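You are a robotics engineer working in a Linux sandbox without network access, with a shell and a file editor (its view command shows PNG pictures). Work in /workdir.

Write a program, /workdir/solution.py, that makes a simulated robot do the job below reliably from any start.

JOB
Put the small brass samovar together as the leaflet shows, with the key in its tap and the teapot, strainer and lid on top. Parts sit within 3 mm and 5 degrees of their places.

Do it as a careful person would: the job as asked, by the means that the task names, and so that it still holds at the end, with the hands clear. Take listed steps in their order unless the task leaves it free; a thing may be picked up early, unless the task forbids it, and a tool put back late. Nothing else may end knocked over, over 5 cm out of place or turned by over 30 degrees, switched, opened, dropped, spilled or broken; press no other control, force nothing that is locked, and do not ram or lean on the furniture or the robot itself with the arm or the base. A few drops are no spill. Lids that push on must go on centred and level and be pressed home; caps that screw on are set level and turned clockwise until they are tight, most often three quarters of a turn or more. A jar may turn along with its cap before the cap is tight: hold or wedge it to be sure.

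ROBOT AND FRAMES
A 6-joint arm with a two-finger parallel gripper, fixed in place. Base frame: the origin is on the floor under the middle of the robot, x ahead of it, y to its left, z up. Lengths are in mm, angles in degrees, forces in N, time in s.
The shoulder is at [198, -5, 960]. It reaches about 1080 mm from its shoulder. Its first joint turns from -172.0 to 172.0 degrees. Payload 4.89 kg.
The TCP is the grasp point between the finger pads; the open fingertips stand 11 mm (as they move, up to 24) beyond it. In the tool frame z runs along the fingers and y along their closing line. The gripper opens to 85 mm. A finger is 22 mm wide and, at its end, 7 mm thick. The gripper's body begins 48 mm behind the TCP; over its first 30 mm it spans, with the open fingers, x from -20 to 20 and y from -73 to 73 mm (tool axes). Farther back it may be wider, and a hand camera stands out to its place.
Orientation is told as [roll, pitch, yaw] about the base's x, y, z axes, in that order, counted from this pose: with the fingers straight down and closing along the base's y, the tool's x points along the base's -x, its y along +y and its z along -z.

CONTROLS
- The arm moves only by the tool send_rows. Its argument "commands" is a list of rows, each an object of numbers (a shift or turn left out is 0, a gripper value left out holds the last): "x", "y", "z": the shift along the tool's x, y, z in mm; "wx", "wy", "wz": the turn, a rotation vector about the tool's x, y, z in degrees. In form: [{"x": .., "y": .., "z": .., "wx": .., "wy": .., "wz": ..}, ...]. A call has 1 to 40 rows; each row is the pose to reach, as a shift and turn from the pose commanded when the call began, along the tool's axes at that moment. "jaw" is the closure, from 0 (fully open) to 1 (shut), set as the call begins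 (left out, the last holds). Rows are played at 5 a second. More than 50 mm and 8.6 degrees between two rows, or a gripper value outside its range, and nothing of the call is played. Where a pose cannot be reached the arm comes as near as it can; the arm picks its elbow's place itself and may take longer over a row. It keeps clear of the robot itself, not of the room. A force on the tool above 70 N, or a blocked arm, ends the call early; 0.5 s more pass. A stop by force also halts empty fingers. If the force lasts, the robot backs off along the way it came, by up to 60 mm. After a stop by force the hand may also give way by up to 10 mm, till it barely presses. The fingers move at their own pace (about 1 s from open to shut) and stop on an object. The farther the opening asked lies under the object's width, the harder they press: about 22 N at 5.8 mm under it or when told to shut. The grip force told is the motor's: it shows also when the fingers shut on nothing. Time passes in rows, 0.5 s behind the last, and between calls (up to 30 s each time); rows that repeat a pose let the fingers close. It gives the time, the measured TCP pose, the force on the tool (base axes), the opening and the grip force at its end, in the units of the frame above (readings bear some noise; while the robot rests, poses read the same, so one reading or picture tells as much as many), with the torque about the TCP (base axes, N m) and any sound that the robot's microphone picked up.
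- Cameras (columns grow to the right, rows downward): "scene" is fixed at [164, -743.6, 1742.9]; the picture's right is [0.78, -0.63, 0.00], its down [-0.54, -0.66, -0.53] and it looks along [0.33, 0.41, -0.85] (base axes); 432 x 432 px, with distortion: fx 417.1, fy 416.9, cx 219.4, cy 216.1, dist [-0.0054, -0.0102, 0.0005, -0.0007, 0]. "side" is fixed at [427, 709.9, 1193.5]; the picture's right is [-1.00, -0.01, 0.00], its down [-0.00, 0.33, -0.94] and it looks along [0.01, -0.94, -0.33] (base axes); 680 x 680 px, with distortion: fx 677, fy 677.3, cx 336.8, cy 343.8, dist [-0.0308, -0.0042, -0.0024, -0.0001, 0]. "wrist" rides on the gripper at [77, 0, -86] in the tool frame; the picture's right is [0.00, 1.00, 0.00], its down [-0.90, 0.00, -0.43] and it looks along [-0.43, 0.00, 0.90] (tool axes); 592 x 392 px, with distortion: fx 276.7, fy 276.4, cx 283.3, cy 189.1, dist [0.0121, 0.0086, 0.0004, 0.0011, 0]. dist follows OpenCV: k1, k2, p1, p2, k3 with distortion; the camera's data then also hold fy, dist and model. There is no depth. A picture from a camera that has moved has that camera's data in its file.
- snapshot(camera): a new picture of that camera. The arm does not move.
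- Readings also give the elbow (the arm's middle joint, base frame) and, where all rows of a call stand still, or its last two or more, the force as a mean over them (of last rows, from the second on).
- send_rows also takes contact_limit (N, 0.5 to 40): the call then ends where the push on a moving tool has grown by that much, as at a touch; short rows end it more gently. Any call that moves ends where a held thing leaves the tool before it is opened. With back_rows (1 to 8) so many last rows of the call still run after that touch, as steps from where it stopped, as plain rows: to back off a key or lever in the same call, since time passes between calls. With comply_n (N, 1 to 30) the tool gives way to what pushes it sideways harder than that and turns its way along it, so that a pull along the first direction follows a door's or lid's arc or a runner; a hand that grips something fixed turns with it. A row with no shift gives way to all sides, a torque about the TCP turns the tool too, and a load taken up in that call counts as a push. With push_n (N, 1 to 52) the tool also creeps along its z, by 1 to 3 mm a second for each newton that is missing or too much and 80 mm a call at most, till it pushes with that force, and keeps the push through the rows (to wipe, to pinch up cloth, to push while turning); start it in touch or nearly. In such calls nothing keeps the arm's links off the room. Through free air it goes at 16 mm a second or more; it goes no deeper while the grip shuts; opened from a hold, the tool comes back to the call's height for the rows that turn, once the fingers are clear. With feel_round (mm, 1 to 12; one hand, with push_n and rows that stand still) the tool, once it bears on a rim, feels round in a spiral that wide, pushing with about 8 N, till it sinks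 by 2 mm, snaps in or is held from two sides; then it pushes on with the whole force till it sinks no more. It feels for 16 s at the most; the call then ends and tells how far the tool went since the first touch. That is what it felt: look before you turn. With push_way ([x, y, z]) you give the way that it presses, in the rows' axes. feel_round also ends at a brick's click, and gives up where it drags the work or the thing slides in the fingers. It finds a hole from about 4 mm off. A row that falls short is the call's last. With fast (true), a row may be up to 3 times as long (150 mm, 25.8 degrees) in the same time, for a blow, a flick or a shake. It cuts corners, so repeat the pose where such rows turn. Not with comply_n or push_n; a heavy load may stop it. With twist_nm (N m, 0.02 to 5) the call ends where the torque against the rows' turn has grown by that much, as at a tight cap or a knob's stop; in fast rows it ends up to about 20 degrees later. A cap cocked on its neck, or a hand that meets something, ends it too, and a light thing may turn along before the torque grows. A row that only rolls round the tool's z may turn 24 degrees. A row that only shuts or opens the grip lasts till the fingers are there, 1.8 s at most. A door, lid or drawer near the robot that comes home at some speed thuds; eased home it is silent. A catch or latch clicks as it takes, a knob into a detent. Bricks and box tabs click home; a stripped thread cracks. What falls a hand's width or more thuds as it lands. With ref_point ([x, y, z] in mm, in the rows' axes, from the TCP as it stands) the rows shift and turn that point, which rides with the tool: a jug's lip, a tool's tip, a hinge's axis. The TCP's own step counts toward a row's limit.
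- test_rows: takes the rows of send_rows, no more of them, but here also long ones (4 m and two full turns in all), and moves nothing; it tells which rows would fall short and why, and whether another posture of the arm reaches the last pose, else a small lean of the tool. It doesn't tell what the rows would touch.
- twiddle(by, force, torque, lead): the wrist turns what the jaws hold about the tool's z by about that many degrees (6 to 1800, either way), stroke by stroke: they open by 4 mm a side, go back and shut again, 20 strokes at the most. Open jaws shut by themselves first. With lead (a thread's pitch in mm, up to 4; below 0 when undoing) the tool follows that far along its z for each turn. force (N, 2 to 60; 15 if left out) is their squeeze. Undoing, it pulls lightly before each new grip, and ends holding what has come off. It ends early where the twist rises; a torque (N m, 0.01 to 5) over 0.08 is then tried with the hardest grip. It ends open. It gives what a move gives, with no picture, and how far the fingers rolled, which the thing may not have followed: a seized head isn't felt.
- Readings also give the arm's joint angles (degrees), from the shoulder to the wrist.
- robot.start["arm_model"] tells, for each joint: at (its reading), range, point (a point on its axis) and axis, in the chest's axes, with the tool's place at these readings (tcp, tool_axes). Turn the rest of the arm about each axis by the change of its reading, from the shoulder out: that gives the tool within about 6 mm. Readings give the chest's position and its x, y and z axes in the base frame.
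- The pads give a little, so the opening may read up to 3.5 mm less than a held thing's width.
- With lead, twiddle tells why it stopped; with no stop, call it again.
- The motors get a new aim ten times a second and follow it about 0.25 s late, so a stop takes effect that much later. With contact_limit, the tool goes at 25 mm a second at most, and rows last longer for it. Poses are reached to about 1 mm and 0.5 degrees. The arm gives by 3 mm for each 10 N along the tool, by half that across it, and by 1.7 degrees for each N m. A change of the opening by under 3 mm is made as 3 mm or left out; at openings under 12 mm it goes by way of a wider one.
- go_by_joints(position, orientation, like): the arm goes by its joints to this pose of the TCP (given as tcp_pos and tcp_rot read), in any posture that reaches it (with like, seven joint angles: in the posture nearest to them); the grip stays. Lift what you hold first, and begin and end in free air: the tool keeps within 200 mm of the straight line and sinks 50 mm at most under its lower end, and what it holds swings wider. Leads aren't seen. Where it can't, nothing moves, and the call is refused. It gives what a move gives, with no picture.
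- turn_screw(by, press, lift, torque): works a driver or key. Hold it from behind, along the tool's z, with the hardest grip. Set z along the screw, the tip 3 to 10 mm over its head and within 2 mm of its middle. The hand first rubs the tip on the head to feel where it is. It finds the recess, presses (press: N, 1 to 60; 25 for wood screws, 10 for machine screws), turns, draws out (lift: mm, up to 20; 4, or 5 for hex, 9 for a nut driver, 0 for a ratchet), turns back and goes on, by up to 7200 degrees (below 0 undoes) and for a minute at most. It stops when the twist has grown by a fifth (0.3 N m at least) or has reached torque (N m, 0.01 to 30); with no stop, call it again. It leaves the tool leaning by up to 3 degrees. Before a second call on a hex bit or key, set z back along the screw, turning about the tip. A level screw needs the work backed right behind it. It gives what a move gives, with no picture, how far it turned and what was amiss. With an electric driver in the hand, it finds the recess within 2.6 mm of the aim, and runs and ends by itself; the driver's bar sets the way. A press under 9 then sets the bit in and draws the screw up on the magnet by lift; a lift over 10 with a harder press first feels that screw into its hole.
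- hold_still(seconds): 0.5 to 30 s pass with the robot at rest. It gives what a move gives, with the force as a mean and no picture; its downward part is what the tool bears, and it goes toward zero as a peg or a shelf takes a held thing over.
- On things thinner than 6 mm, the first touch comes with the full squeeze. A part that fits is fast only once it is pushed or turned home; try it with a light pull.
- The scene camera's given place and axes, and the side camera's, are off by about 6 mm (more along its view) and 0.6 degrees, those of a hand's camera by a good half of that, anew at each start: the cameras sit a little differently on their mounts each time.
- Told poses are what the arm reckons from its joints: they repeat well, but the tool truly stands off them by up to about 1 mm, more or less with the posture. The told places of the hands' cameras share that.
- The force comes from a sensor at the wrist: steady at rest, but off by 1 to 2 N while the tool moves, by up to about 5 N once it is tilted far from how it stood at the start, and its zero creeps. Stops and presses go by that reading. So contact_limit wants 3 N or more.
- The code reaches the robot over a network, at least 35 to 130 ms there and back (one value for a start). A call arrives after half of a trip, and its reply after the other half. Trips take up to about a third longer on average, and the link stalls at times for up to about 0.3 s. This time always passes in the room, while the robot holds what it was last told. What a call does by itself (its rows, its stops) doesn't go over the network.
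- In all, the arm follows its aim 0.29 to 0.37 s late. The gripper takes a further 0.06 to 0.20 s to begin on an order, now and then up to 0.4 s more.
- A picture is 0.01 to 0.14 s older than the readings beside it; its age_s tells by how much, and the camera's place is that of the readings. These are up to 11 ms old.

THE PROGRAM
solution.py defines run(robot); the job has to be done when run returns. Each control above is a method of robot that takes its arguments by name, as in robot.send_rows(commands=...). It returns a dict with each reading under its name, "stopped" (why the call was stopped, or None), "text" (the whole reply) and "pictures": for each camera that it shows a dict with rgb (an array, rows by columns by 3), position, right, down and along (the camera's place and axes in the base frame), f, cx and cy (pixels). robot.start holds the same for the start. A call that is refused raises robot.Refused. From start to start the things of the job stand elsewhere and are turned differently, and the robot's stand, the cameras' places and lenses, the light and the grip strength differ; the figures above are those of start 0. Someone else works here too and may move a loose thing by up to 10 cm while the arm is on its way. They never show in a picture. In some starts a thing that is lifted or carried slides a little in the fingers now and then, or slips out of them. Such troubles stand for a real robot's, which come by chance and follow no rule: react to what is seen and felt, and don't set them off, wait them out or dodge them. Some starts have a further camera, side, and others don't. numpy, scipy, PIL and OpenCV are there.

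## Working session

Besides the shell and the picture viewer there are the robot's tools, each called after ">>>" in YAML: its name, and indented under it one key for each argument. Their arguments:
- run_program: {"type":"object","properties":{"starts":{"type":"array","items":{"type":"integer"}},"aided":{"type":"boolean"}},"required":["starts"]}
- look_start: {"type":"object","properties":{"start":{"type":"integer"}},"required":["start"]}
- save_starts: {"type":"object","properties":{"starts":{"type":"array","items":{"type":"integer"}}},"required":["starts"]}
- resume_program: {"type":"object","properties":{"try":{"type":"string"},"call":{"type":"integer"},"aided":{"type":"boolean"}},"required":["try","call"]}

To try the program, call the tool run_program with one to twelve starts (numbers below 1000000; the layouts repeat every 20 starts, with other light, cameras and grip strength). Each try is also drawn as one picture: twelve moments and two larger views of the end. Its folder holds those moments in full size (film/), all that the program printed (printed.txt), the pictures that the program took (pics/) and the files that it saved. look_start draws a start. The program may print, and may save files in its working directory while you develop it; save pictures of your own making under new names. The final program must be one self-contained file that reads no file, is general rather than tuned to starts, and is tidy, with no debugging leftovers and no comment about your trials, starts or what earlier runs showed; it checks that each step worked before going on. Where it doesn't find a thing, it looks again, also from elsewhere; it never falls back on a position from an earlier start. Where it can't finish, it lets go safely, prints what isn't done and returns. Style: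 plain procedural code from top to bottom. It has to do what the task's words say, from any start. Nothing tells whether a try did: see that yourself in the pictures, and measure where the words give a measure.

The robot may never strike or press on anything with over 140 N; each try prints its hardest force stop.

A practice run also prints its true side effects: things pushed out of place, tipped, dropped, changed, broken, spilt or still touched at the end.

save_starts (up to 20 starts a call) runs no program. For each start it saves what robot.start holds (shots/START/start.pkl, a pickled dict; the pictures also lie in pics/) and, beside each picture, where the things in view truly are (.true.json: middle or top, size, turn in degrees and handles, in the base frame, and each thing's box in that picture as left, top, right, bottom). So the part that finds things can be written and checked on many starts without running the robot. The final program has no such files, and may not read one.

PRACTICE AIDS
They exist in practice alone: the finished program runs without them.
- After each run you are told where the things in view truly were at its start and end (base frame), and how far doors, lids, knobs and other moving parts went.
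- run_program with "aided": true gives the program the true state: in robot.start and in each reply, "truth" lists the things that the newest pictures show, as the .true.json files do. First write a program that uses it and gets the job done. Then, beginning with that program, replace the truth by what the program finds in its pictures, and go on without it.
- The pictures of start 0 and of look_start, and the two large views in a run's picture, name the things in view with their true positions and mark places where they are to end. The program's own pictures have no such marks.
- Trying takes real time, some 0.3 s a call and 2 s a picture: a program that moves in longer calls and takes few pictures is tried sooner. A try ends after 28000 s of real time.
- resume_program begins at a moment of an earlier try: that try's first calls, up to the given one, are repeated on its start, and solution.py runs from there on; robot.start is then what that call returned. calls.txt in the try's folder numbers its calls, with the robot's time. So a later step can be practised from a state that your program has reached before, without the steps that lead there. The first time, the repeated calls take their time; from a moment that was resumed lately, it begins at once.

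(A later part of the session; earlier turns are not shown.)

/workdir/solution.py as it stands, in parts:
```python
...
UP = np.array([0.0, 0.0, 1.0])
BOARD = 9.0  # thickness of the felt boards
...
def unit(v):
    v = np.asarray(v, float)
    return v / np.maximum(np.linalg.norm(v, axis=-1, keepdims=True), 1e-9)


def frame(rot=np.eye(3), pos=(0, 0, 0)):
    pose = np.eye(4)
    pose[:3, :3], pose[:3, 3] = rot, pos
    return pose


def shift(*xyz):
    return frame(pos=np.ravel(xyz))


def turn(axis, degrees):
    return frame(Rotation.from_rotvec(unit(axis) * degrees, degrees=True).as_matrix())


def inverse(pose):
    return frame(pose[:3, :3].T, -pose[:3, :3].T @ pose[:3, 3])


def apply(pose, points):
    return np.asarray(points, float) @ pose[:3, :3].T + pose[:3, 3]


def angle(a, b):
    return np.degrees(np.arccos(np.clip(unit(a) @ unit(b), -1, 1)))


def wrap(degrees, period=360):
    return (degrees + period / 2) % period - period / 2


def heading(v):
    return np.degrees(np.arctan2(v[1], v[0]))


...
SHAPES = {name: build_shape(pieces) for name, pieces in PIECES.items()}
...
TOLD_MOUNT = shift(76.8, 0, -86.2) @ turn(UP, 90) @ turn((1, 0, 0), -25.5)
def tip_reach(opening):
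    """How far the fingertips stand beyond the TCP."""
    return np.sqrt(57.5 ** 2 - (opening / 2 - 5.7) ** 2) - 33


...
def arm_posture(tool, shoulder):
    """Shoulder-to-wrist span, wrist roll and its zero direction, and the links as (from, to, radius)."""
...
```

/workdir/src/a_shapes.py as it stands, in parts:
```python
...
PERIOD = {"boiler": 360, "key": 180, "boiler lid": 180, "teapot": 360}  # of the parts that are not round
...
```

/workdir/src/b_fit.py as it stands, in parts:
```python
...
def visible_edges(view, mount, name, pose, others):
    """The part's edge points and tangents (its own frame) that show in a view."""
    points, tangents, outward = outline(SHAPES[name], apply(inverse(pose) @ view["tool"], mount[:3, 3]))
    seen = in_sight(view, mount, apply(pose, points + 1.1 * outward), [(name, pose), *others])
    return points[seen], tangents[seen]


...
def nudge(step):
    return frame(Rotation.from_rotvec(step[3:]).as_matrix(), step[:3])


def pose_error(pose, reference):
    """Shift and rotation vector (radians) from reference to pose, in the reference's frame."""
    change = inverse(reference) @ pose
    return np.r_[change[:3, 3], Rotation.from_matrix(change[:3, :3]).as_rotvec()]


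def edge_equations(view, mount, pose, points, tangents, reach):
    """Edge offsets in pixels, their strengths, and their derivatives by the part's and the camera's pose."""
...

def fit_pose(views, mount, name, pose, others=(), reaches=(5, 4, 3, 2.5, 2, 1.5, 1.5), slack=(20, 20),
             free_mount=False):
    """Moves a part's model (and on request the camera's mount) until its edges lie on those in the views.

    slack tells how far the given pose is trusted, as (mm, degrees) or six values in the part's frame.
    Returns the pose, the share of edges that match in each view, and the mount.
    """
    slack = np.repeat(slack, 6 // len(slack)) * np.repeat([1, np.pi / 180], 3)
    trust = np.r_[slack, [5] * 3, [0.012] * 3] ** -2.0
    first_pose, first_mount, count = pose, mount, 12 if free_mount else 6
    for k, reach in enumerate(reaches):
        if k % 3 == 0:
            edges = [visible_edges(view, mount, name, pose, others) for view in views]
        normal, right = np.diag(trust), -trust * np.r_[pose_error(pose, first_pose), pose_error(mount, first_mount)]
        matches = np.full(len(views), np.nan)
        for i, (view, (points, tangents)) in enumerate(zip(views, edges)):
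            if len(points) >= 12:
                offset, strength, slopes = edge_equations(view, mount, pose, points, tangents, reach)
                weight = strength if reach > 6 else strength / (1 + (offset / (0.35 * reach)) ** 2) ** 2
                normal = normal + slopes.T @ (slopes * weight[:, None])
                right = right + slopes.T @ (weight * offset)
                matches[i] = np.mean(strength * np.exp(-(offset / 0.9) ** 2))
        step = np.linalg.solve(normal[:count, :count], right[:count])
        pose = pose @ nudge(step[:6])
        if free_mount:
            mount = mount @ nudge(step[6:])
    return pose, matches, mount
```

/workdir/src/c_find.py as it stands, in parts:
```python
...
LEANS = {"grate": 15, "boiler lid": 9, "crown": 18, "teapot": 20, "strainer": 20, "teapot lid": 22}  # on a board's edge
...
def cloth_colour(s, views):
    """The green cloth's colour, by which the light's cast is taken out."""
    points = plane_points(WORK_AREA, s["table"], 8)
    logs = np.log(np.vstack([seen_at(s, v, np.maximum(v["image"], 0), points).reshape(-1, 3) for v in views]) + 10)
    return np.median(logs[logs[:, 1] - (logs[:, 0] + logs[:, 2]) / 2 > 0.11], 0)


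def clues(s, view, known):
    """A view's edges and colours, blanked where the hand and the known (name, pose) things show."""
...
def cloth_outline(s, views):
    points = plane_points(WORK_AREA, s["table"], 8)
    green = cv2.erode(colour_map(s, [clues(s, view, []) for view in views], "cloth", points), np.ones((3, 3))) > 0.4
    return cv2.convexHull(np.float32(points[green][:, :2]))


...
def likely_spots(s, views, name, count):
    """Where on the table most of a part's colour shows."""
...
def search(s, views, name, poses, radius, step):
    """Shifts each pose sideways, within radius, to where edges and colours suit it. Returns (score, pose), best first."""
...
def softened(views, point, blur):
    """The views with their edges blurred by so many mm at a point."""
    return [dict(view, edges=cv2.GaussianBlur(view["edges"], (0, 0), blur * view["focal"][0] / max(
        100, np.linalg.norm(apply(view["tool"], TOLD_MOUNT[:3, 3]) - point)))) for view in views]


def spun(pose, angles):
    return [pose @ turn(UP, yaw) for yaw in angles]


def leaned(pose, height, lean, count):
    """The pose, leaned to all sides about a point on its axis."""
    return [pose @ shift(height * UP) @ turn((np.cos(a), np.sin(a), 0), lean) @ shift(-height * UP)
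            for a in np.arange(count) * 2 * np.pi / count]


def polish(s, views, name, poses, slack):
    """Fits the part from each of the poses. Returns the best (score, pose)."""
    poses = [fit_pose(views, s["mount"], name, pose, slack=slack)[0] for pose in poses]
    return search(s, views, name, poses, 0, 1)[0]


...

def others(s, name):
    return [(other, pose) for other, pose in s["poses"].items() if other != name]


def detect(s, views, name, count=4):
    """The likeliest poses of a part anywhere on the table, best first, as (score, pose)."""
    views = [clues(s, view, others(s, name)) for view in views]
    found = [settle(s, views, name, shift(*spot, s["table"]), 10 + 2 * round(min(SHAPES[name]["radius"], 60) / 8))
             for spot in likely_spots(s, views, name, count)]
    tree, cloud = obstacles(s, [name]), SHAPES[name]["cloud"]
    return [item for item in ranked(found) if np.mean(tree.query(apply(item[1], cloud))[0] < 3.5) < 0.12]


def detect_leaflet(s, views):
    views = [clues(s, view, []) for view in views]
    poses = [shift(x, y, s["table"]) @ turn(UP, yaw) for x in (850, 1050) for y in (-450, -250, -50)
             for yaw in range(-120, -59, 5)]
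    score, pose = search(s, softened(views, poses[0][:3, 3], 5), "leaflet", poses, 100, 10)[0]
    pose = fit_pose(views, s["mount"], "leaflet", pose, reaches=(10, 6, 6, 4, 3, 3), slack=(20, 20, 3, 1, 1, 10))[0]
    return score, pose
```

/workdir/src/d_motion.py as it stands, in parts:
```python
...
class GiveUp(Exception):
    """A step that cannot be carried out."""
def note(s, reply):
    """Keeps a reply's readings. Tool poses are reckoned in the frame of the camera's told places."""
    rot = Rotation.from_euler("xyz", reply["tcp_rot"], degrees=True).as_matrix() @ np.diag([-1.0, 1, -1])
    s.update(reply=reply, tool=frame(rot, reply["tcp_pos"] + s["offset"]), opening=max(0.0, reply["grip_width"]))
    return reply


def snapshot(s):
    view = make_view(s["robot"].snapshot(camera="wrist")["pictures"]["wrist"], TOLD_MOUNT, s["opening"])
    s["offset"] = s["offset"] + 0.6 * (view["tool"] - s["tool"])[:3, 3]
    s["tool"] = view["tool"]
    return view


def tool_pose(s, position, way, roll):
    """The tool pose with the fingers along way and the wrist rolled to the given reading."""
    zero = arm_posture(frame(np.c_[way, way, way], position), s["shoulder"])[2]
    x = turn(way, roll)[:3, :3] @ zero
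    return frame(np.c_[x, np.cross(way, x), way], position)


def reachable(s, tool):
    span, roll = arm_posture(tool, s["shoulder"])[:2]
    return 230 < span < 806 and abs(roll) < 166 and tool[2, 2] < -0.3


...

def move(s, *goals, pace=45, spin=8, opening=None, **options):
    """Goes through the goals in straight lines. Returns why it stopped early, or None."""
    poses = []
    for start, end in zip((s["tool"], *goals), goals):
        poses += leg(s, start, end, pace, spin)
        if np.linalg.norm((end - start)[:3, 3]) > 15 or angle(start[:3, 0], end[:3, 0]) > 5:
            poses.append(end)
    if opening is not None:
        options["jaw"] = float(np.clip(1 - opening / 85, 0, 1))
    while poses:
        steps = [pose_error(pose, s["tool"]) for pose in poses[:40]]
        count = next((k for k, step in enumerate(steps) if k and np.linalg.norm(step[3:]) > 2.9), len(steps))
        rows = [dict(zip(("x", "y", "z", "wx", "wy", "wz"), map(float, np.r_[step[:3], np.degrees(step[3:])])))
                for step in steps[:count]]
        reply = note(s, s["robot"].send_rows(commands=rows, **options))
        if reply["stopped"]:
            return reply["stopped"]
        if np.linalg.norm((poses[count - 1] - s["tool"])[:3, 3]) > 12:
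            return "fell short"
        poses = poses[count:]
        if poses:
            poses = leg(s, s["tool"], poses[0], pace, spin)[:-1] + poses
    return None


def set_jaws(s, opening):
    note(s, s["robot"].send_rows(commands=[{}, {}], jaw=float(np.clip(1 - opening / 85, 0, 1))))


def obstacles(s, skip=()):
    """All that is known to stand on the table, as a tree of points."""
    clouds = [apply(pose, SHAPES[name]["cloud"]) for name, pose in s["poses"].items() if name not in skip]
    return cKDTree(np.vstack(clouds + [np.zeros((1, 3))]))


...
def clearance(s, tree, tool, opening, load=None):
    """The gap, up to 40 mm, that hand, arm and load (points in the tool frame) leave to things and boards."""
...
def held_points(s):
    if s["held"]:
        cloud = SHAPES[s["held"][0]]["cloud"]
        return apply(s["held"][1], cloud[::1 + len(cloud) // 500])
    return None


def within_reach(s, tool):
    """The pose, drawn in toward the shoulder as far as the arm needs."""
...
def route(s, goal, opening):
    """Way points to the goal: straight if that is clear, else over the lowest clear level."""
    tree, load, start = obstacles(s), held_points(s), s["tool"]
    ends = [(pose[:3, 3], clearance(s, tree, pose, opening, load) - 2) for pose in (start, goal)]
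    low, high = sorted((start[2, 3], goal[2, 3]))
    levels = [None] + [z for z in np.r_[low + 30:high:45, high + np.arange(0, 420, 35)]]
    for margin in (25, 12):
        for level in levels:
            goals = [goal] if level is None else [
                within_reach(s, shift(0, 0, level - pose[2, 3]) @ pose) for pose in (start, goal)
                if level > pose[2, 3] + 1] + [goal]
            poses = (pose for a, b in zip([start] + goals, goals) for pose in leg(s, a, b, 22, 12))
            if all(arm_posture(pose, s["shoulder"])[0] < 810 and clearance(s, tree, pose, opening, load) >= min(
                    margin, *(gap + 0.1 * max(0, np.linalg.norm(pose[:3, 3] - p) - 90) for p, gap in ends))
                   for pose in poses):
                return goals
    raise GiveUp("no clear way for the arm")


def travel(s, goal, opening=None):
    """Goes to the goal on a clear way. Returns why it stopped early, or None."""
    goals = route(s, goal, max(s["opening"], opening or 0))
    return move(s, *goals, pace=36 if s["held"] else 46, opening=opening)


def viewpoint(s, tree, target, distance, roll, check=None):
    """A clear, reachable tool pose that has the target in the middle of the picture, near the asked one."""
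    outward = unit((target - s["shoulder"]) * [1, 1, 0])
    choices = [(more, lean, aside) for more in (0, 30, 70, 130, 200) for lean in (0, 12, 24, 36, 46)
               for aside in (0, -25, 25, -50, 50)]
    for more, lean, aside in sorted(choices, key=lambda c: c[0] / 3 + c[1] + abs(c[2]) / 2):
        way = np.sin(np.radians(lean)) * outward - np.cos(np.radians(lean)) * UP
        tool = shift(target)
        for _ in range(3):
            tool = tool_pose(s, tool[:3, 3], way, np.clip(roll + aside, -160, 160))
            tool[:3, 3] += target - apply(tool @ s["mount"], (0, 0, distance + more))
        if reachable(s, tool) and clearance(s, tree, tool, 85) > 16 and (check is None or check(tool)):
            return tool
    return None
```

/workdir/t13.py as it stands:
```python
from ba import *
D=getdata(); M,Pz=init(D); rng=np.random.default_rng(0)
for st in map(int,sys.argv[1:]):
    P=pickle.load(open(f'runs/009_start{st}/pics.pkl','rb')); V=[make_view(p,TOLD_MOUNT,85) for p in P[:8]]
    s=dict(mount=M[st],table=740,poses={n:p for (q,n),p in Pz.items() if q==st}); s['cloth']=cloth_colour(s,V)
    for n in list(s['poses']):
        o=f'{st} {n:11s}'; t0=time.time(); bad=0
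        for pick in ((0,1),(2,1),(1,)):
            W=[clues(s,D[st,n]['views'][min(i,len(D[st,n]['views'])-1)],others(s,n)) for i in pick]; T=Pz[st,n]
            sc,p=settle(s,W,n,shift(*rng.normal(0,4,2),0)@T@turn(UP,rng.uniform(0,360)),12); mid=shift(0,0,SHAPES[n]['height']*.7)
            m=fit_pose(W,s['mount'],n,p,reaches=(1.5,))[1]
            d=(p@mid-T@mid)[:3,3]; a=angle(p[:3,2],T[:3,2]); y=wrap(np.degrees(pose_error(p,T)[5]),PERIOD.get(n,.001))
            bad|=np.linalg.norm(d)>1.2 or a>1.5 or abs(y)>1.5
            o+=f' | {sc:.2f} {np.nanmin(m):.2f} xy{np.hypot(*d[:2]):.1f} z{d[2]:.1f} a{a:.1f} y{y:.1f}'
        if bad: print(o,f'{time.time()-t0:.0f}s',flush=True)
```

```bash
cd /workdir; python3 - <<'E'
s=open('src/b_fit.py').read()
a=s.index('def fit_pose')
s=s[:a]+'''def fit_pose(views, mount, name, pose, slack=(20, 20), others=(), reaches=(5, 4, 3, 2.5, 2, 1.5, 1.5),
             about=np.eye(4), free_mount=False):
    """Moves a part's model (and on request the camera's mount) until its edges lie on those in the views.

    slack tells how far the given pose is trusted, as (mm, degrees) or as six values along and about the
    axes of the frame "about" on the part. Returns the pose, each view's share of matching edges, and the mount.
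    """
    slack = np.repeat(slack, 6 // len(slack)) * np.repeat([1, np.pi / 180], 3)
    trust = np.r_[slack, [5] * 3, [0.012] * 3] ** -2.0
    pose, back = pose @ about, inverse(about)
    first_pose, first_mount, count = pose, mount, 12 if free_mount else 6
    for k, reach in enumerate(reaches):
        if k % 3 == 0:
            edges = [visible_edges(view, mount, name, pose @ back, others) for view in views]
        normal, right = np.diag(trust), -trust * np.r_[pose_error(pose, first_pose), pose_error(mount, first_mount)]
        matches = np.full(len(views), np.nan)
        for i, (view, (points, tangents)) in enumerate(zip(views, edges)):
            if len(points) >= 12:
                offset, weight, slopes = edge_equations(
                    view, mount, pose, apply(back, points), tangents @ about[:3, :3], reach)
                matches[i] = np.mean(weight * np.exp(-(offset / 0.9) ** 2))
                if reach <= 6:
                    weight = weight / (1 + (offset / (0.35 * reach)) ** 2) ** 2
                normal = normal + slopes.T @ (slopes * weight[:, None])
                right = right + slopes.T @ (weight * offset)
        step = np.linalg.solve(normal[:count, :count], right[:count])
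        pose = pose @ nudge(step[:6])
        if free_mount:
            mount = mount @ nudge(step[6:])
    return pose @ back, matches, mount


def best_fit(views, mount, name, poses, slack, **options):
    """Fits the part from each of the poses. Returns the best pose and its matches (0 where it doesn't show)."""
    fits = [fit_pose(views, mount, name, pose, slack, **options)[:2] for pose in poses]
    return max(((pose, np.nan_to_num(matches)) for pose, matches in fits), key=lambda fit: fit[1].sum())
'''
open('src/b_fit.py','w').write(s)

s=open('src/c_find.py').read()
a=s.index('def polish'); b=s.index('def others')
s=s[:a]+'''def refine(s, views, name, poses, slack):
    """The best fit from the poses, tried again from other leans and turns. Returns pose and matches."""
    blockers = [(other, pose) for other, pose in others(s, name)
                if np.linalg.norm((pose - poses[0])[:2, 3]) < SHAPES[other]["radius"] + 130]
    pose, matches = best_fit(views, s["mount"], name, poses, slack, others=blockers)
    for lean in (6, 11):
        if name in LEANS and 0.2 < matches.max() and matches[matches > 0].min() < 0.6:
            poses = [pose, *leaned(pose, 0.8 * SHAPES[name]["height"], lean, 5)]
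            pose, matches = best_fit(views, s["mount"], name, poses, slack, others=blockers)
    if name in PERIOD and matches.max() > 0.2:
        poses = spun(pose, np.arange(0, PERIOD[name], 12 if name == "key" else 4))
        turns = search(s, softened(views, pose[:3, 3], 1.1), name, poses, 0, 1)
        poses = [pose, *spun(turns[0][1], range(0, PERIOD[name], 180))]
        pose, matches = best_fit(views, s["mount"], name, poses, slack, others=blockers)
    return pose, matches


def settle(s, views, name, pose, radius):
    """Searches for a part that stands on the table near a pose, and fits it there."""
    height = SHAPES[name]["height"]
    upright = shift(*apply(pose, height / 2 * UP)[:2], s["table"]) @ turn(UP, heading(pose[:3, 0]))
    poses = [shift(0, 0, z) @ upright for z in {"foot": [0], "key": [0, BOARD, BOARD + 5]}.get(name, [0, BOARD])]
    if name in LEANS:
        poses += leaned(shift(0, 0, 6) @ upright, height / 2, LEANS[name], 8)
    if name == "key":
        poses = [turned for pose in poses for turned in spun(pose, np.arange(0, 180, 20))]
    found = search(s, softened(views, pose[:3, 3], 1.1), name, poses, radius, 2)
    if found[0][0] < 0.04:
        return found[0][1], np.zeros(len(views))
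    return refine(s, views, name, [pose for _, pose in found[:3]], (5, 8) if name in LEANS else (5, 5, 5, 1, 1, 10))


'''+s[b:]
a=s.index('def detect(s'); b=s.index('def detect_leaflet')
s=s[:a]+'''def detect(s, views, name):
    """The likeliest poses of a part anywhere on the table, best first, as (score, pose)."""
    views, shape = [clues(s, view, others(s, name)) for view in views], SHAPES[name]
    poses = [settle(s, views, name, shift(*spot, s["table"]), 10 + 2 * round(min(shape["radius"], 60) / 8))[0]
             for spot in likely_spots(s, views, name, 4 if shape["radius"] > 20 else 8)]
    tree = obstacles(s, [name])
    poses = [pose for pose in poses if np.mean(tree.query(apply(pose, shape["cloud"]))[0] < 3.5) < 0.12]
    return search(s, views, name, poses, 0, 1)


'''+s[b:]
s=s.replace('''fit_pose(views, s["mount"], "leaflet", pose, reaches=(10, 6, 6, 4, 3, 3), slack=(20, 20, 3, 1, 1, 10))[0]''','''fit_pose(views, s["mount"], "leaflet", pose, (20, 20, 3, 1, 1, 10), reaches=(10, 6, 6, 4, 3, 3))[0]''')
open('src/c_find.py','w').write(s)
s=open('t13.py').read()
s=s.replace("sc,p=settle","p,m=settle").replace("            m=fit_pose(W,s['mount'],n,p,reaches=(1.5,))[1]\n","            sc=0\n")
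open('t13.py','w').write(s)

s=open('src/d_motion.py').read()
s=s.replace('''    s["tool"] = view["tool"]
''','''    s.update(tool=view["tool"], view=view)
''')
s=s.replace("def move(s, *goals, pace=45, spin=8, opening=None, **options):","def move(s, *goals, pace=45, spin=8, opening=None, rest=0, **options):")
s=s.replace('''    if opening is not None:
        options''','''    poses += [goals[-1]] * rest
    if opening is not None:
        options''')
s=s.replace('''def set_jaws''','''def move_exactly(s, goal):
    for _ in range(3):
        stopped = move(s, goal, pace=20, spin=5, rest=2)
        if stopped or np.linalg.norm(pose_error(s["tool"], goal) * [1, 1, 1, 60, 60, 60]) < 0.4:
            return stopped
    return None


def set_jaws''')
s=s.replace('''    levels = [None] + [z for z in np.r_[low + 30:high:45, high + np.arange(0, 420, 35)]]
''','''    hang = 25 if load is None else start[2, 3] - apply(start, load)[:, 2].min()
    least = s["table"] + 80 + hang if np.linalg.norm((goal - start)[:2, 3]) > 130 else 0
    levels = [None] * bool(low >= least) + list(np.r_[max(least, low + 30):high:45,
                                                      max(least, high) + np.arange(0, 420, 35)])
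''')
a=s.index('def viewpoint')
s=s[:a]+'''def aimed(s, target, distance, roll, lean):
    """The tool pose, leaning outward, that has the target in the middle of the picture."""
    outward = unit((target - s["shoulder"]) * [1, 1, 0])
    way = np.sin(np.radians(lean)) * outward - np.cos(np.radians(lean)) * UP
    tool = shift(target)
    for _ in range(3):
        tool = tool_pose(s, tool[:3, 3], way, roll)
        tool[:3, 3] += target - apply(tool @ s["mount"], (0, 0, distance))
    return tool


def viewpoint(s, target, distance, rolls, lean=0, suits=lambda tool: True):
    """A clear, reachable pose to look at a target from, as near as may be to the first roll and the lean."""
    tree = obstacles(s)
    choices = [(more / 3 + 1.2 * abs(other - lean) + 5 * k, distance + more, roll, other) for k, roll in enumerate(rolls)
               for more in (0, 30, 70, 130, 200) for other in {lean, 0, 12, 24, 36, 46}]
    for _, *choice in sorted(choices):
        tool = aimed(s, target, *choice)
        if reachable(s, tool) and clearance(s, tree, tool, 85) > 16 and suits(tool):
            return tool
    raise GiveUp("no place to look from")


def look_from(s, tool):
    stopped = travel(s, tool, 85)
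    if stopped:
        raise GiveUp(f"the arm was stopped on its way: {stopped}")
    return snapshot(s)
'''
open('src/d_motion.py','w').write(s)
E
cat > src/e_look.py <<'E'


# ---------------------------------------------------------------- looking

SURVEY = [(500, 250), (500, -40), (500, -330), (500, -620), (770, -620), (770, -330), (770, -40), (770, 250)]
ROLLS = np.arange(-150, 151, 25)


def survey(s, roll=0):
    """Pictures of the whole table, taken from above the height of the leaflet."""
    spots = SURVEY if s["tool"][1, 3] > -200 else [SURVEY[k] for k in (3, 2, 1, 0, 7, 6, 5, 4)]
    move(s, within_reach(s, shift(0, 0, max(0, s["table"] + 325 - s["tool"][2, 3])) @ s["tool"]))
    return [look_from(s, viewpoint(s, np.array([x, y, s["table"]]), 455, [roll])) for x, y in spots]


def matched(name, matches):
    return matches.min() > (0.33 if name == "key" else 0.42)


def close_views(s, name, pose):
    """Two close pictures of a part, from different sides."""
    shape = SHAPES[name]
    target, distance = apply(pose, 0.75 * shape["height"] * UP), 135 + 0.75 * shape["radius"]
    roll, views = arm_posture(s["tool"], s["shoulder"])[1], []

    def shows(tool):
        view = dict(s["view"], tool=tool, opening=85)
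        counts = [len(visible_edges(view, s["mount"], name, pose, known)[0]) for known in (others(s, name), [])]
        return counts[0] > (0.3 if name in s["seated"] else 0.7) * counts[1]

    for apart in (0, 100):
        rolls = sorted(ROLLS, key=lambda r: abs(abs(r - roll) - apart) + 0.1 * abs(r))
        views.append(look_from(s, viewpoint(s, target, distance, rolls, suits=shows)))
        roll = arm_posture(s["tool"], s["shoulder"])[1]
    return [clues(s, view, []) for view in views]


def candidates(s, name):
    """Poses that a loose part may have: the last known, then what wider and wider looks show."""
    if name in s["poses"]:
        yield s["poses"][name]
        spot = np.r_[s["poses"][name][:2, 3], s["table"]]
        views = [look_from(s, viewpoint(s, spot, 400, rolls)) for rolls in ((-50, -25, -75), (50, 25, 75))]
        yield from [pose for score, pose in detect(s, views, name)[:2] if score > 0.06]
    for roll in (0, 60):
        yield from [pose for score, pose in detect(s, survey(s, roll), name)[:3] if score > 0.05]


def locate(s, name):
    """Finds a loose part and measures its pose from close by. Returns the pictures."""
    for pose in candidates(s, name):
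        s["poses"][name] = pose
        for _ in range(2):
            views = close_views(s, name, pose)
            pose, matches = settle(s, views, name, pose, 14)
            if matched(name, matches):
                s["poses"][name] = pose
                return views
            if matches.max() < 0.42:
                break
    raise GiveUp(f"the {name} was not found")


def calibrate(s):
    """Finds how the camera truly sits on the hand, from pictures of the foot taken from all sides."""
    reaches = (18, 10, 7, 5, 4, 3, 2, 2, 1.5, 1.5)
    for pose in candidates(s, "foot"):
        s["poses"]["foot"], views = pose, []
        for roll, lean in ((0, 0), (-115, 0), (115, 0), (0, 28), (0, -22)):
            tool = viewpoint(s, apply(pose, 30 * UP), 195, [roll, 0.8 * roll], lean)
            views.append(look_from(s, tool))
            if not fit_pose(views[-1:], s["mount"], "foot", pose, (15, 2), others(s, "foot"), reaches)[1][0] > 0.4:
                break
        else:
            pose, matches, mount = fit_pose(views, s["mount"], "foot", pose, (15, 15, 5, 0.3, 0.3, 0.3),
                                            others(s, "foot"), reaches, free_mount=True)
            if matched("foot", matches):
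                s["poses"]["foot"] = pose
                s.update(mount=mount, table=pose[2, 3])
                return


def take_stock(s):
    """Finds all things on the table, and calibrates the camera on the way."""
    views = survey(s)
    s["cloth"] = cloth_colour(s, views)
    s["cloth outline"] = cloth_outline(s, views)
    score, pose = detect_leaflet(s, views)
    if score > 0.06:
        s["poses"]["leaflet"] = pose
    for name in ("boiler", "foot"):
        s["poses"].update({name: pose for score, pose in detect(s, views, name)[:1] if score > 0.1})
    calibrate(s)
    if s["mount"] is TOLD_MOUNT:
        raise GiveUp("the foot was not found")
    foot = s["poses"].pop("foot")
    for name in ("boiler", "foot", "boiler lid", "teapot", "crown", "grate", "strainer", "teapot lid", "holder", "key"):
        least = 0.05 if name == "key" else 0.17
        s["poses"].update({name: pose for score, pose in detect(s, views, name)[:1] if score > least})
    s["poses"]["foot"] = foot
E
cat > src/f_task.py <<'E'


# ---------------------------------------------------------------- the job

# In the leaflet's order: the part below, the seat on it, and how deep the part sinks in or over it.
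SEATS = {
    "grate": ("foot", (0, 0, 36), 10),
    "boiler": ("grate", (0, 0, 26), 8),
    "key": ("boiler", (0, -80, 25), 16.5),
    "boiler lid": ("boiler", (0, 0, 98), 22),
    "crown": ("boiler lid", (0, 0, 27), 15),
    "teapot": ("crown", (0, 0, 27), 9),
    "strainer": ("teapot", (0, 0, 30), 34),
    "teapot lid": ("strainer", (0, 0, 29), 7),
}

# Where a part is gripped: width, height of the hold, heights for the fingertips (deepest first),
# closing directions in the part's frame, and the most that the hand may lean.
ALL_ROUND = range(0, 180, 15)
GRIPS = {
    "grate": (56, 22, (9, 13), ALL_ROUND, 30),
    "boiler": (35, 128, (109,), ALL_ROUND, 10),
    "key": (30, 32.5, (14, 19, 24.5), (0,), 20),
    "boiler lid": (48.5, 26, (21.5,), (90, 75, 105, 60, 120), 10),
    "crown": (59, 34, (14, 21), ALL_ROUND, 30),
    "teapot": (48, 62, (55.5,), (90, 75, 105, 60, 120), 15),
    "strainer": (49, 35, (26.5,), ALL_ROUND, 25),
    "teapot lid": (14, 26, (17,), ALL_ROUND, 40),
}


def seat_of(s, name):
    """Where a part belongs: level, on the part below, and turned like the boiler."""
    below, place, _ = SEATS[name]
    return shift(apply(s["poses"][below], place)) @ turn(UP, heading(s["poses"]["boiler"][:3, 0]))


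def seat_choices(s, name):
    seat = seat_of(s, name)
    if name == "boiler":
        return [shift(seat[:3, 3]) @ turn(UP, s["tap heading"] + 90)]
    return spun(seat, range(0, 360, PERIOD.get(name, 20)))


def grip_frame(name, closing, lean, tips):
    """The tool's pose in the part's frame."""
    width, height = GRIPS[name][:2]
    depth = (height - tips - 11 * np.sin(np.radians(abs(lean)))) / np.cos(np.radians(lean))
    return (shift(height * UP) @ turn(UP, closing - 90) @ turn((0, 1, 0), 180 + lean)
            @ shift(0, 0, max(depth, 3) - tip_reach(width)))


def room(s, tree, tools, opening):
    """The least gap that the hand has in any of the poses; none where one is out of reach."""
    if not all(reachable(s, tool) for tool in tools):
        return -np.inf
    return min(clearance(s, tree, tool, opening) for tool in tools)


def tightness(gap):
    return np.inf if gap < 1.5 else 4 * max(0, 9 - gap) + 0.3 * max(0, 25 - gap)


def best_placing(s, tree, name, seats, grip):
    """Of the seats, the one that suits a hand with this grip best, as (cost, seat)."""
    def cost(seat):
        tool = seat @ grip
        gap = room(s, tree, [tool, shift(0, 0, SEATS[name][2] + 30) @ tool], GRIPS[name][0] + 9)
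        return tightness(gap) + 0.03 * abs(arm_posture(tool, s["shoulder"])[1])

    return min(((cost(seat), seat) for seat in seats), key=lambda choice: choice[0])


def approach(name, grip):
    """How far the hand stands back from a grip for its fingertips to clear the part."""
    width, height = GRIPS[name][:2]
    return SHAPES[name]["height"] - apply(grip, tip_reach(width) * UP)[2] + 18


def plan_grip(s, name, seats):
    """The best grip that suits both the part where it is and one of the seats. Returns grip and opening."""
    width, _, depths, closings, most = GRIPS[name]
    pose, tree, placings, best = s["poses"][name], obstacles(s, [name]), {}, (np.inf,)
    choices = [(abs(lean) + 12 * depths.index(tips) + 2 * closings.index(closing) * (closings is not ALL_ROUND),
                closing + half, lean, tips) for closing in closings for half in (0, 180)
               for lean in range(-most, most + 1, 5) for tips in depths]
    for cost, *choice in sorted(choices):
        grip = grip_frame(name, *choice)
        tool = pose @ grip
        cost += 0.03 * abs(arm_posture(tool, s["shoulder"])[1]) + 25 * abs(tool[2, 1])
        if cost >= best[0]:
            continue
        way = [tool @ shift(0, 0, -back) for back in np.linspace(0, approach(name, grip), 3)]
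        pick, opening = min((tightness(room(s, tree, way, width + more)) + 14 - more, width + more) for more in (14, 8))
        key = tuple(choice if name in PERIOD else choice[1:])
        if cost + pick < best[0]:
            if key not in placings:
                placings[key] = best_placing(s, tree, name, seats, grip)[0]
            best = min(best, (cost + pick + placings[key], grip, opening), key=lambda plan: plan[0])
    if best[0] == np.inf:
        raise GiveUp(f"the hand has no room to take the {name}")
    return best[1:]


def choose_tap_heading(s):
    """Points the tap where the key can be put in and the boiler is least in the way."""
    tree, seat = obstacles(s, ["boiler", "grate"]), seat_of(s, "boiler")[:3, 3]
    loose = [pose[:2, 3] for name, pose in s["poses"].items() if name in SEATS and name not in ("grate", "boiler")]
    toward_robot = heading(s["shoulder"] - seat)

    def cost(tap):
        boiler = shift(seat) @ turn(UP, tap + 90)
        cloud = apply(boiler, SHAPES["boiler"]["cloud"])
        hand = boiler @ shift(SEATS["key"][1]) @ turn(UP, -90) @ turn((1, 0, 0), 180) @ shift(0, 0, -37)
        crowding = sum(max(0, 85 - np.linalg.norm(cloud[:, :2] - spot, axis=1).min()) for spot in loose)
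        return (tightness(tree.query(cloud)[0].min() - 3) + tightness(room(s, tree, spun(hand, (-14, 14)), 50))
                + crowding + 0.05 * abs(wrap(tap - toward_robot)))

    s["tap heading"] = min(range(0, 360, 10), key=cost)


def holds(s, name):
    return -6 < s["opening"] - GRIPS[name][0] < 3


def check_in_hand(s, name):
    """Looks how the held part sits in the fingers. Returns the picture, or None if the part is gone."""
    view = snapshot(s)
    if not holds(s, name):
        return None
    held = s["held"][1]
    about = frame(held[:3, :3].T, GRIPS[name][1] * UP)
    poses = [s["tool"] @ shift(0, 0, slide) @ held for slide in (0, 3, 6)]
    pose, matches = best_fit([view], s["mount"], name, poses, (0.3, 0.1, 2, 0.3, 1, 1), about=about)
    if matches[0] > 0.3:
        s["held"] = name, inverse(s["tool"]) @ pose
    return view


def pick(s, name, views, seats):
    """Takes a part whose pose was just measured, and lifts it. Returns whether it is in the hand."""
    grip, opening = plan_grip(s, name, seats)
    back = shift(0, 0, -approach(name, grip))
    if travel(s, s["poses"][name] @ grip @ back, opening):
        return False
    views = views + [snapshot(s)]
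    pose, matches = best_fit(views, s["mount"], name, [s["poses"][name]], (1, 1), others=others(s, name))
    if not matched(name, matches):
        return False
    s["poses"][name] = pose
    move_exactly(s, pose @ grip @ back)
    blocked = move(s, pose @ grip, pace=5, rest=1, contact_limit=5)
    if not blocked:
        set_jaws(s, 0)
    if blocked or not holds(s, name):
        set_jaws(s, opening)
        move(s, s["tool"] @ back, pace=10)
        return False
    centred = inverse(s["tool"]) @ pose
    centred[1, 3] = inverse(grip)[1, 3]
    s["held"] = name, centred
    del s["poses"][name]
    move(s, shift(0, 0, 22 + SEATS[name][2] * (name in s["seated"])) @ s["tool"], pace=8)
    s["seated"].discard(name)
    return check_in_hand(s, name) is not None


def check_below(s, name, view):
    """Measures the part that is to carry the held one once more. Returns False if it has moved."""
    below = SEATS[name][0]
    known = others(s, below) + [(name, s["tool"] @ s["held"][1])]
    pose, matches, _ = fit_pose([view], s["mount"], below, s["poses"][below], (0.5, 0.5, 0.05, 0.05, 0.05, 0.2), known)
    if matches[0] > 0.4:
        s["poses"][below] = pose
    return not matches[0] < 0.3


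def lower(s, tool, depth):
    """Lowers the held part into its seat, feeling for a rim on the way. Returns how far it stays short."""
    free = np.array(s["reply"]["wrist_force"])
    move(s, shift(0, 0, depth + 3) @ tool, pace=4, contact_limit=4)
    for height in (depth - 1.5, max(depth - 5, 3), 0):
        for _ in range(3):
            stopped = move(s, shift(0, 0, height) @ tool, pace=1 if s["tool"][2, 3] - tool[2, 3] < height + 8 else 2,
                           rest=3, contact_limit=3)
            push = np.array(s["reply"]["wrist_force"]) - free
            if push[2] > 1.5 or not stopped:
                break
        if push[2] > 1.5 or np.linalg.norm(push) > 4:
            break
    return s["tool"][2, 3] - tool[2, 3]


def release(s, name):
    grip = inverse(s["held"][1])
    set_jaws(s, GRIPS[name][0] + 9)
    s["poses"][name], s["held"] = s["tool"] @ s["held"][1], None
    move(s, s["tool"] @ shift(0, 0, -approach(name, grip)), pace=8)


def put_on(s, name):
    """Carries the held part to the samovar and sets it on its seat. Returns whether it was let go there."""
    depth, tree = SEATS[name][2], obstacles(s)
    cost, seat = best_placing(s, tree, name, seat_choices(s, name), inverse(s["held"][1]))
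    if cost == np.inf:
        raise GiveUp(f"the hand has no room to set the {name} on")
    turned = inverse(seat_of(s, name)) @ seat

    def seated_tool():
        return shift(0, 0, 0.8 if name == "key" else 0.3) @ seat_of(s, name) @ turned @ inverse(s["held"][1])

    for miss in ((0, 0), (0, 0), (1.3, 0), (-1.3, 0), (0, 1.3), (0, -1.3)):
        above = shift(0, 0, depth + 30) @ seated_tool()
        aside = [shift(-f * (SHAPES[name]["radius"] * 0.6 + 20) * unit(above[:3, 0] * [1, 1, 0])) @ above
                 for f in (1, 0.5, -1)]
        aside = [tool for tool in aside if reachable(s, tool)
                 and clearance(s, tree, tool, s["opening"], held_points(s)) > 12]
        travel(s, (aside + [above])[0])
        view = check_in_hand(s, name)
        if view is None:
            return False
        if not check_below(s, name, view):
            raise GiveUp("the samovar has moved")
        move(s, shift(0, 0, depth + 30) @ seated_tool(), shift(0, 0, depth + 8) @ seated_tool(), pace=15, spin=4)
        if check_in_hand(s, name) is None:
            return False
        tool = shift(*miss, 0) @ seated_tool()
        move_exactly(s, shift(0, 0, depth + 8) @ tool)
        if lower(s, tool, depth) < (9 if name == "strainer" else 2.5):
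            release(s, name)
            s["seated"].add(name)
            return True
        move(s, shift(0, 0, depth + 30) @ tool, pace=6)
    raise GiveUp(f"the {name} does not go into its seat")


def seat_error(s, name):
    """How far a part is off its seat: mm sideways, mm in height, degrees of lean and of turn."""
    seat, pose = seat_of(s, name), s["poses"][name]
    yaw = wrap(heading(pose[:3, 0]) - heading(seat[:3, 0]), PERIOD[name]) if name in PERIOD else 0
    offset = apply(pose, SEATS[name][2] / 2 * UP) - apply(seat, SEATS[name][2] / 2 * UP)
    return np.hypot(*offset[:2]), abs(offset[2]), angle(pose[:3, 2], UP), abs(yaw)


def inspect(s, name):
    """Measures a part on the samovar, and the one below. Returns the pictures, or None if it isn't there."""
    views, below = close_views(s, name, s["poses"][name]), SEATS[name][0]
    seat = shift(seat_of(s, name)[:3, 3]) @ turn(UP, heading(s["poses"][name][:3, 0]))
    pose, matches = refine(s, views, name, [seat, s["poses"][name], shift(0, 0, 4) @ seat], (2, 3))
    if not matched(name, matches):
        return None
    s["poses"][name] = pose
    for lower_part in {below, "boiler"} & (s["seated"] | {"foot"}) - {name}:
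        pose, matches = best_fit(views, s["mount"], lower_part, [s["poses"][lower_part]], (0.3, 0.3, 0.05, 0.05, 0.05, 0.5),
                                 others=others(s, lower_part))
        if matches.min() > 0.45:
            s["poses"][lower_part] = pose
    return views


def add_part(s, name):
    """Puts one part on the samovar, and checks that it sits."""
    views = None
    for _ in range(6):
        views = views or locate(s, name)
        if name == "boiler":
            choose_tap_heading(s)
        if not (pick(s, name, views, seat_choices(s, name)) and put_on(s, name)):
            if s["held"]:
                s["poses"][name], s["held"] = s["tool"] @ s["held"][1], None
            views = None
            continue
        views = inspect(s, name)
        if views is None:
            s["seated"].discard(name)
        elif np.all(np.less(seat_error(s, name), (2.5, 2, 3.5, 3.5))):
            return
    raise GiveUp(f"the {name} could not be seated")


def run(robot):
    start = robot.start
    s = dict(robot=robot, offset=np.zeros(3), mount=TOLD_MOUNT, table=740.0, held=None, poses={}, seated=set(),
             shoulder=np.add(start["arm_model"]["point"][0], start["chest position"]))
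    note(s, start)
    to_do = list(SEATS)
    try:
        take_stock(s)
        while to_do:
            add_part(s, to_do[0])
            to_do.pop(0)
        print("The samovar is put together.")
    except (GiveUp, robot.Refused) as trouble:
        print(f"Stopped: {trouble}. Not put on: {', '.join(to_do)}.")
    move(s, within_reach(s, shift(0, 0, 60) @ s["tool"]))
E
cat > spy.py <<'E'


# ================= development wrapper (not part of the final program)
import pickle, time, traceback
_TN={'samovar foot':'foot','fire grate':'grate','samovar boiler':'boiler','tap key':'key','teapot crown':'crown','small rose teapot':'teapot','tea strainer':'strainer','small rose teapot lid':'teapot lid','samovar leaflet':'leaflet'}
_D=dict(T={},pics=[],log=[],S=None,n=0,t=0,tag='')
class _Spy:
    def __init__(s,r): s.r=r; s.start=r.start; s.Refused=r.Refused; s.t=time.time(); s.eat(r.start)
    def eat(s,q):
        for t in q.get('truth',[]): _D['T'][_TN.get(t['name'],t['name'])]=t
        _D['t']=q.get('time',_D['t'])
    def __getattr__(s,k):
        def f(**kw):
            _D['n']+=1
            if _D['n']>900 or time.time()-s.t>2400: raise RuntimeError('guard')
            q=getattr(s.r,k)(**kw); s.eat(q)
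            if k=='snapshot':
                S=_D['S']; p=dict(q['pictures']['wrist']); p['rgb']=cv2.imencode('.webp',p['rgb'],[cv2.IMWRITE_WEBP_QUALITY,101])[1] if 0 else p['rgb']
                _D['pics'].append(dict(p,T=dict(_D['T']),w=S['opening'],mount=S['mount'],poses=dict(S['poses']),held=S['held'],tag=_D['tag'],call=_D['n']))
            elif q.get('stopped') or 'sound' in q.get('text','') or 'thud' in q.get('text',''): _log('   STOP',q['stopped'],q.get('sound',''),q['wrist_force'])
            return q
        return f
def _log(*a): _D['log'].append(f"[{_D['n']} p{len(_D['pics'])-1} {_D['t']:.0f}s] "+' '.join(map(str,a)))
def _err(n,pose):
    t=_D['T'].get(n)
    if t is None: return ''
    off={'boiler':[0,-24.5],'teapot':[-4,0]}.get(n,[0,0]); c=apply(pose,[*off,t['size'][2]/2])
    return f"err{np.round(c-t['centre'],1)} tilt {angle(pose[:3,2],UP):.1f}/{t['tilt']} dyaw {wrap(heading(pose[:3,0])-t['yaw'],PERIOD.get(n,1e-9)):.1f}"
def _wrap(name,after):
    f=globals()[name]
    def g(s,*a,**k):
        _D['S']=s; old=_D['tag']; _D['tag']=name+' '+str(a[0] if a and isinstance(a[0],str) else ''); pre=s['held']
        r=f(s,*a,**k); _D['tag']=old
        m=after(s,r,a,pre)
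        if m is not None: _log(name,m)
        return r
    globals()[name]=g
_bf=best_fit
def best_fit(views,mount,name,*a,**k):
    r=_bf(views,mount,name,*a,**k); _D['m',name]=np.round(r[1],2); return r
def _deg(e): return np.round(e*[1,1,1,57.3,57.3,57.3],1)
_wrap('take_stock',lambda s,r,a,p:f"table {s['table']:.1f} mount {_deg(pose_error(s['mount'],TOLD_MOUNT))} missing {[n for n in SHAPES if n not in s['poses']]}")
_wrap('survey',lambda s,r,a,p:'')
_wrap('locate',lambda s,r,a,p:f"{a[0]} {_D['m',a[0]]} {_err(a[0],s['poses'][a[0]])}")
_wrap('plan_grip',lambda s,r,a,p:f"lean {angle(r[0][:3,2],-UP):.0f} closing {heading(r[0][:3,1]):.0f} tcp z {r[0][2,3]:.1f} open {r[1]}")
_wrap('pick',lambda s,r,a,p:None if r else f"FAILED {a[0]} w {s['opening']} {_D['m',a[0]]}")
_wrap('check_in_hand',lambda s,r,a,p:f"w {s['opening']} {_D['m',a[0]]} change {_deg(pose_error(s['held'][1]@frame(p[1][:3,:3].T,GRIPS[a[0]][1]*UP),p[1]@frame(p[1][:3,:3].T,GRIPS[a[0]][1]*UP)))} {_err(a[0],s['tool']@s['held'][1])}" if r else f"LOST w {s['opening']}")
_wrap('check_below',lambda s,r,a,p:None if r else 'MOVED')
_wrap('lower',lambda s,r,a,p:f"short {r:.1f} force {np.round(np.subtract(s['reply']['wrist_force'],_D['f0']),1)}")
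_wrap('move_exactly',lambda s,r,a,p:_D.update(f0=s['reply']['wrist_force']))
_wrap('inspect',lambda s,r,a,p:f"{a[0]} {_D['m',a[0]]} seat {np.round(seat_error(s,a[0]),1)} {_err(a[0],s['poses'][a[0]])}" if r else f"{a[0]} NOT THERE {_D['m',a[0]]}")
_run=run
def run(robot):
    try: _run(_Spy(robot))
    except Exception: print(traceback.format_exc()[-900:]); _log(traceback.format_exc())
    finally:
        open('log.txt','w').write('\n'.join(_D['log'])+'\n')
        S={k:v for k,v in _D['S'].items() if k not in('robot','view','reply')}
        pickle.dump((S,_D['pics']),open('pics.pkl','wb'))
E
cat > build.sh <<'E'
#!/bin/sh
# build.sh dev | final
cd /workdir; if [ "$1" = dev ]; then cat src/[a-y]_*.py spy.py > solution.py; else cat src/[a-y]_*.py > solution.py; fi; python3 -m py_compile solution.py && wc -l solution.py
E
chmod +x build.sh; ./build.sh dev; df -h /workdir | tail -1; du -sh runs
```

```text
1249 solution.py
/dev/vda        252G  2.4G   79G   3% /
917M	runs
```

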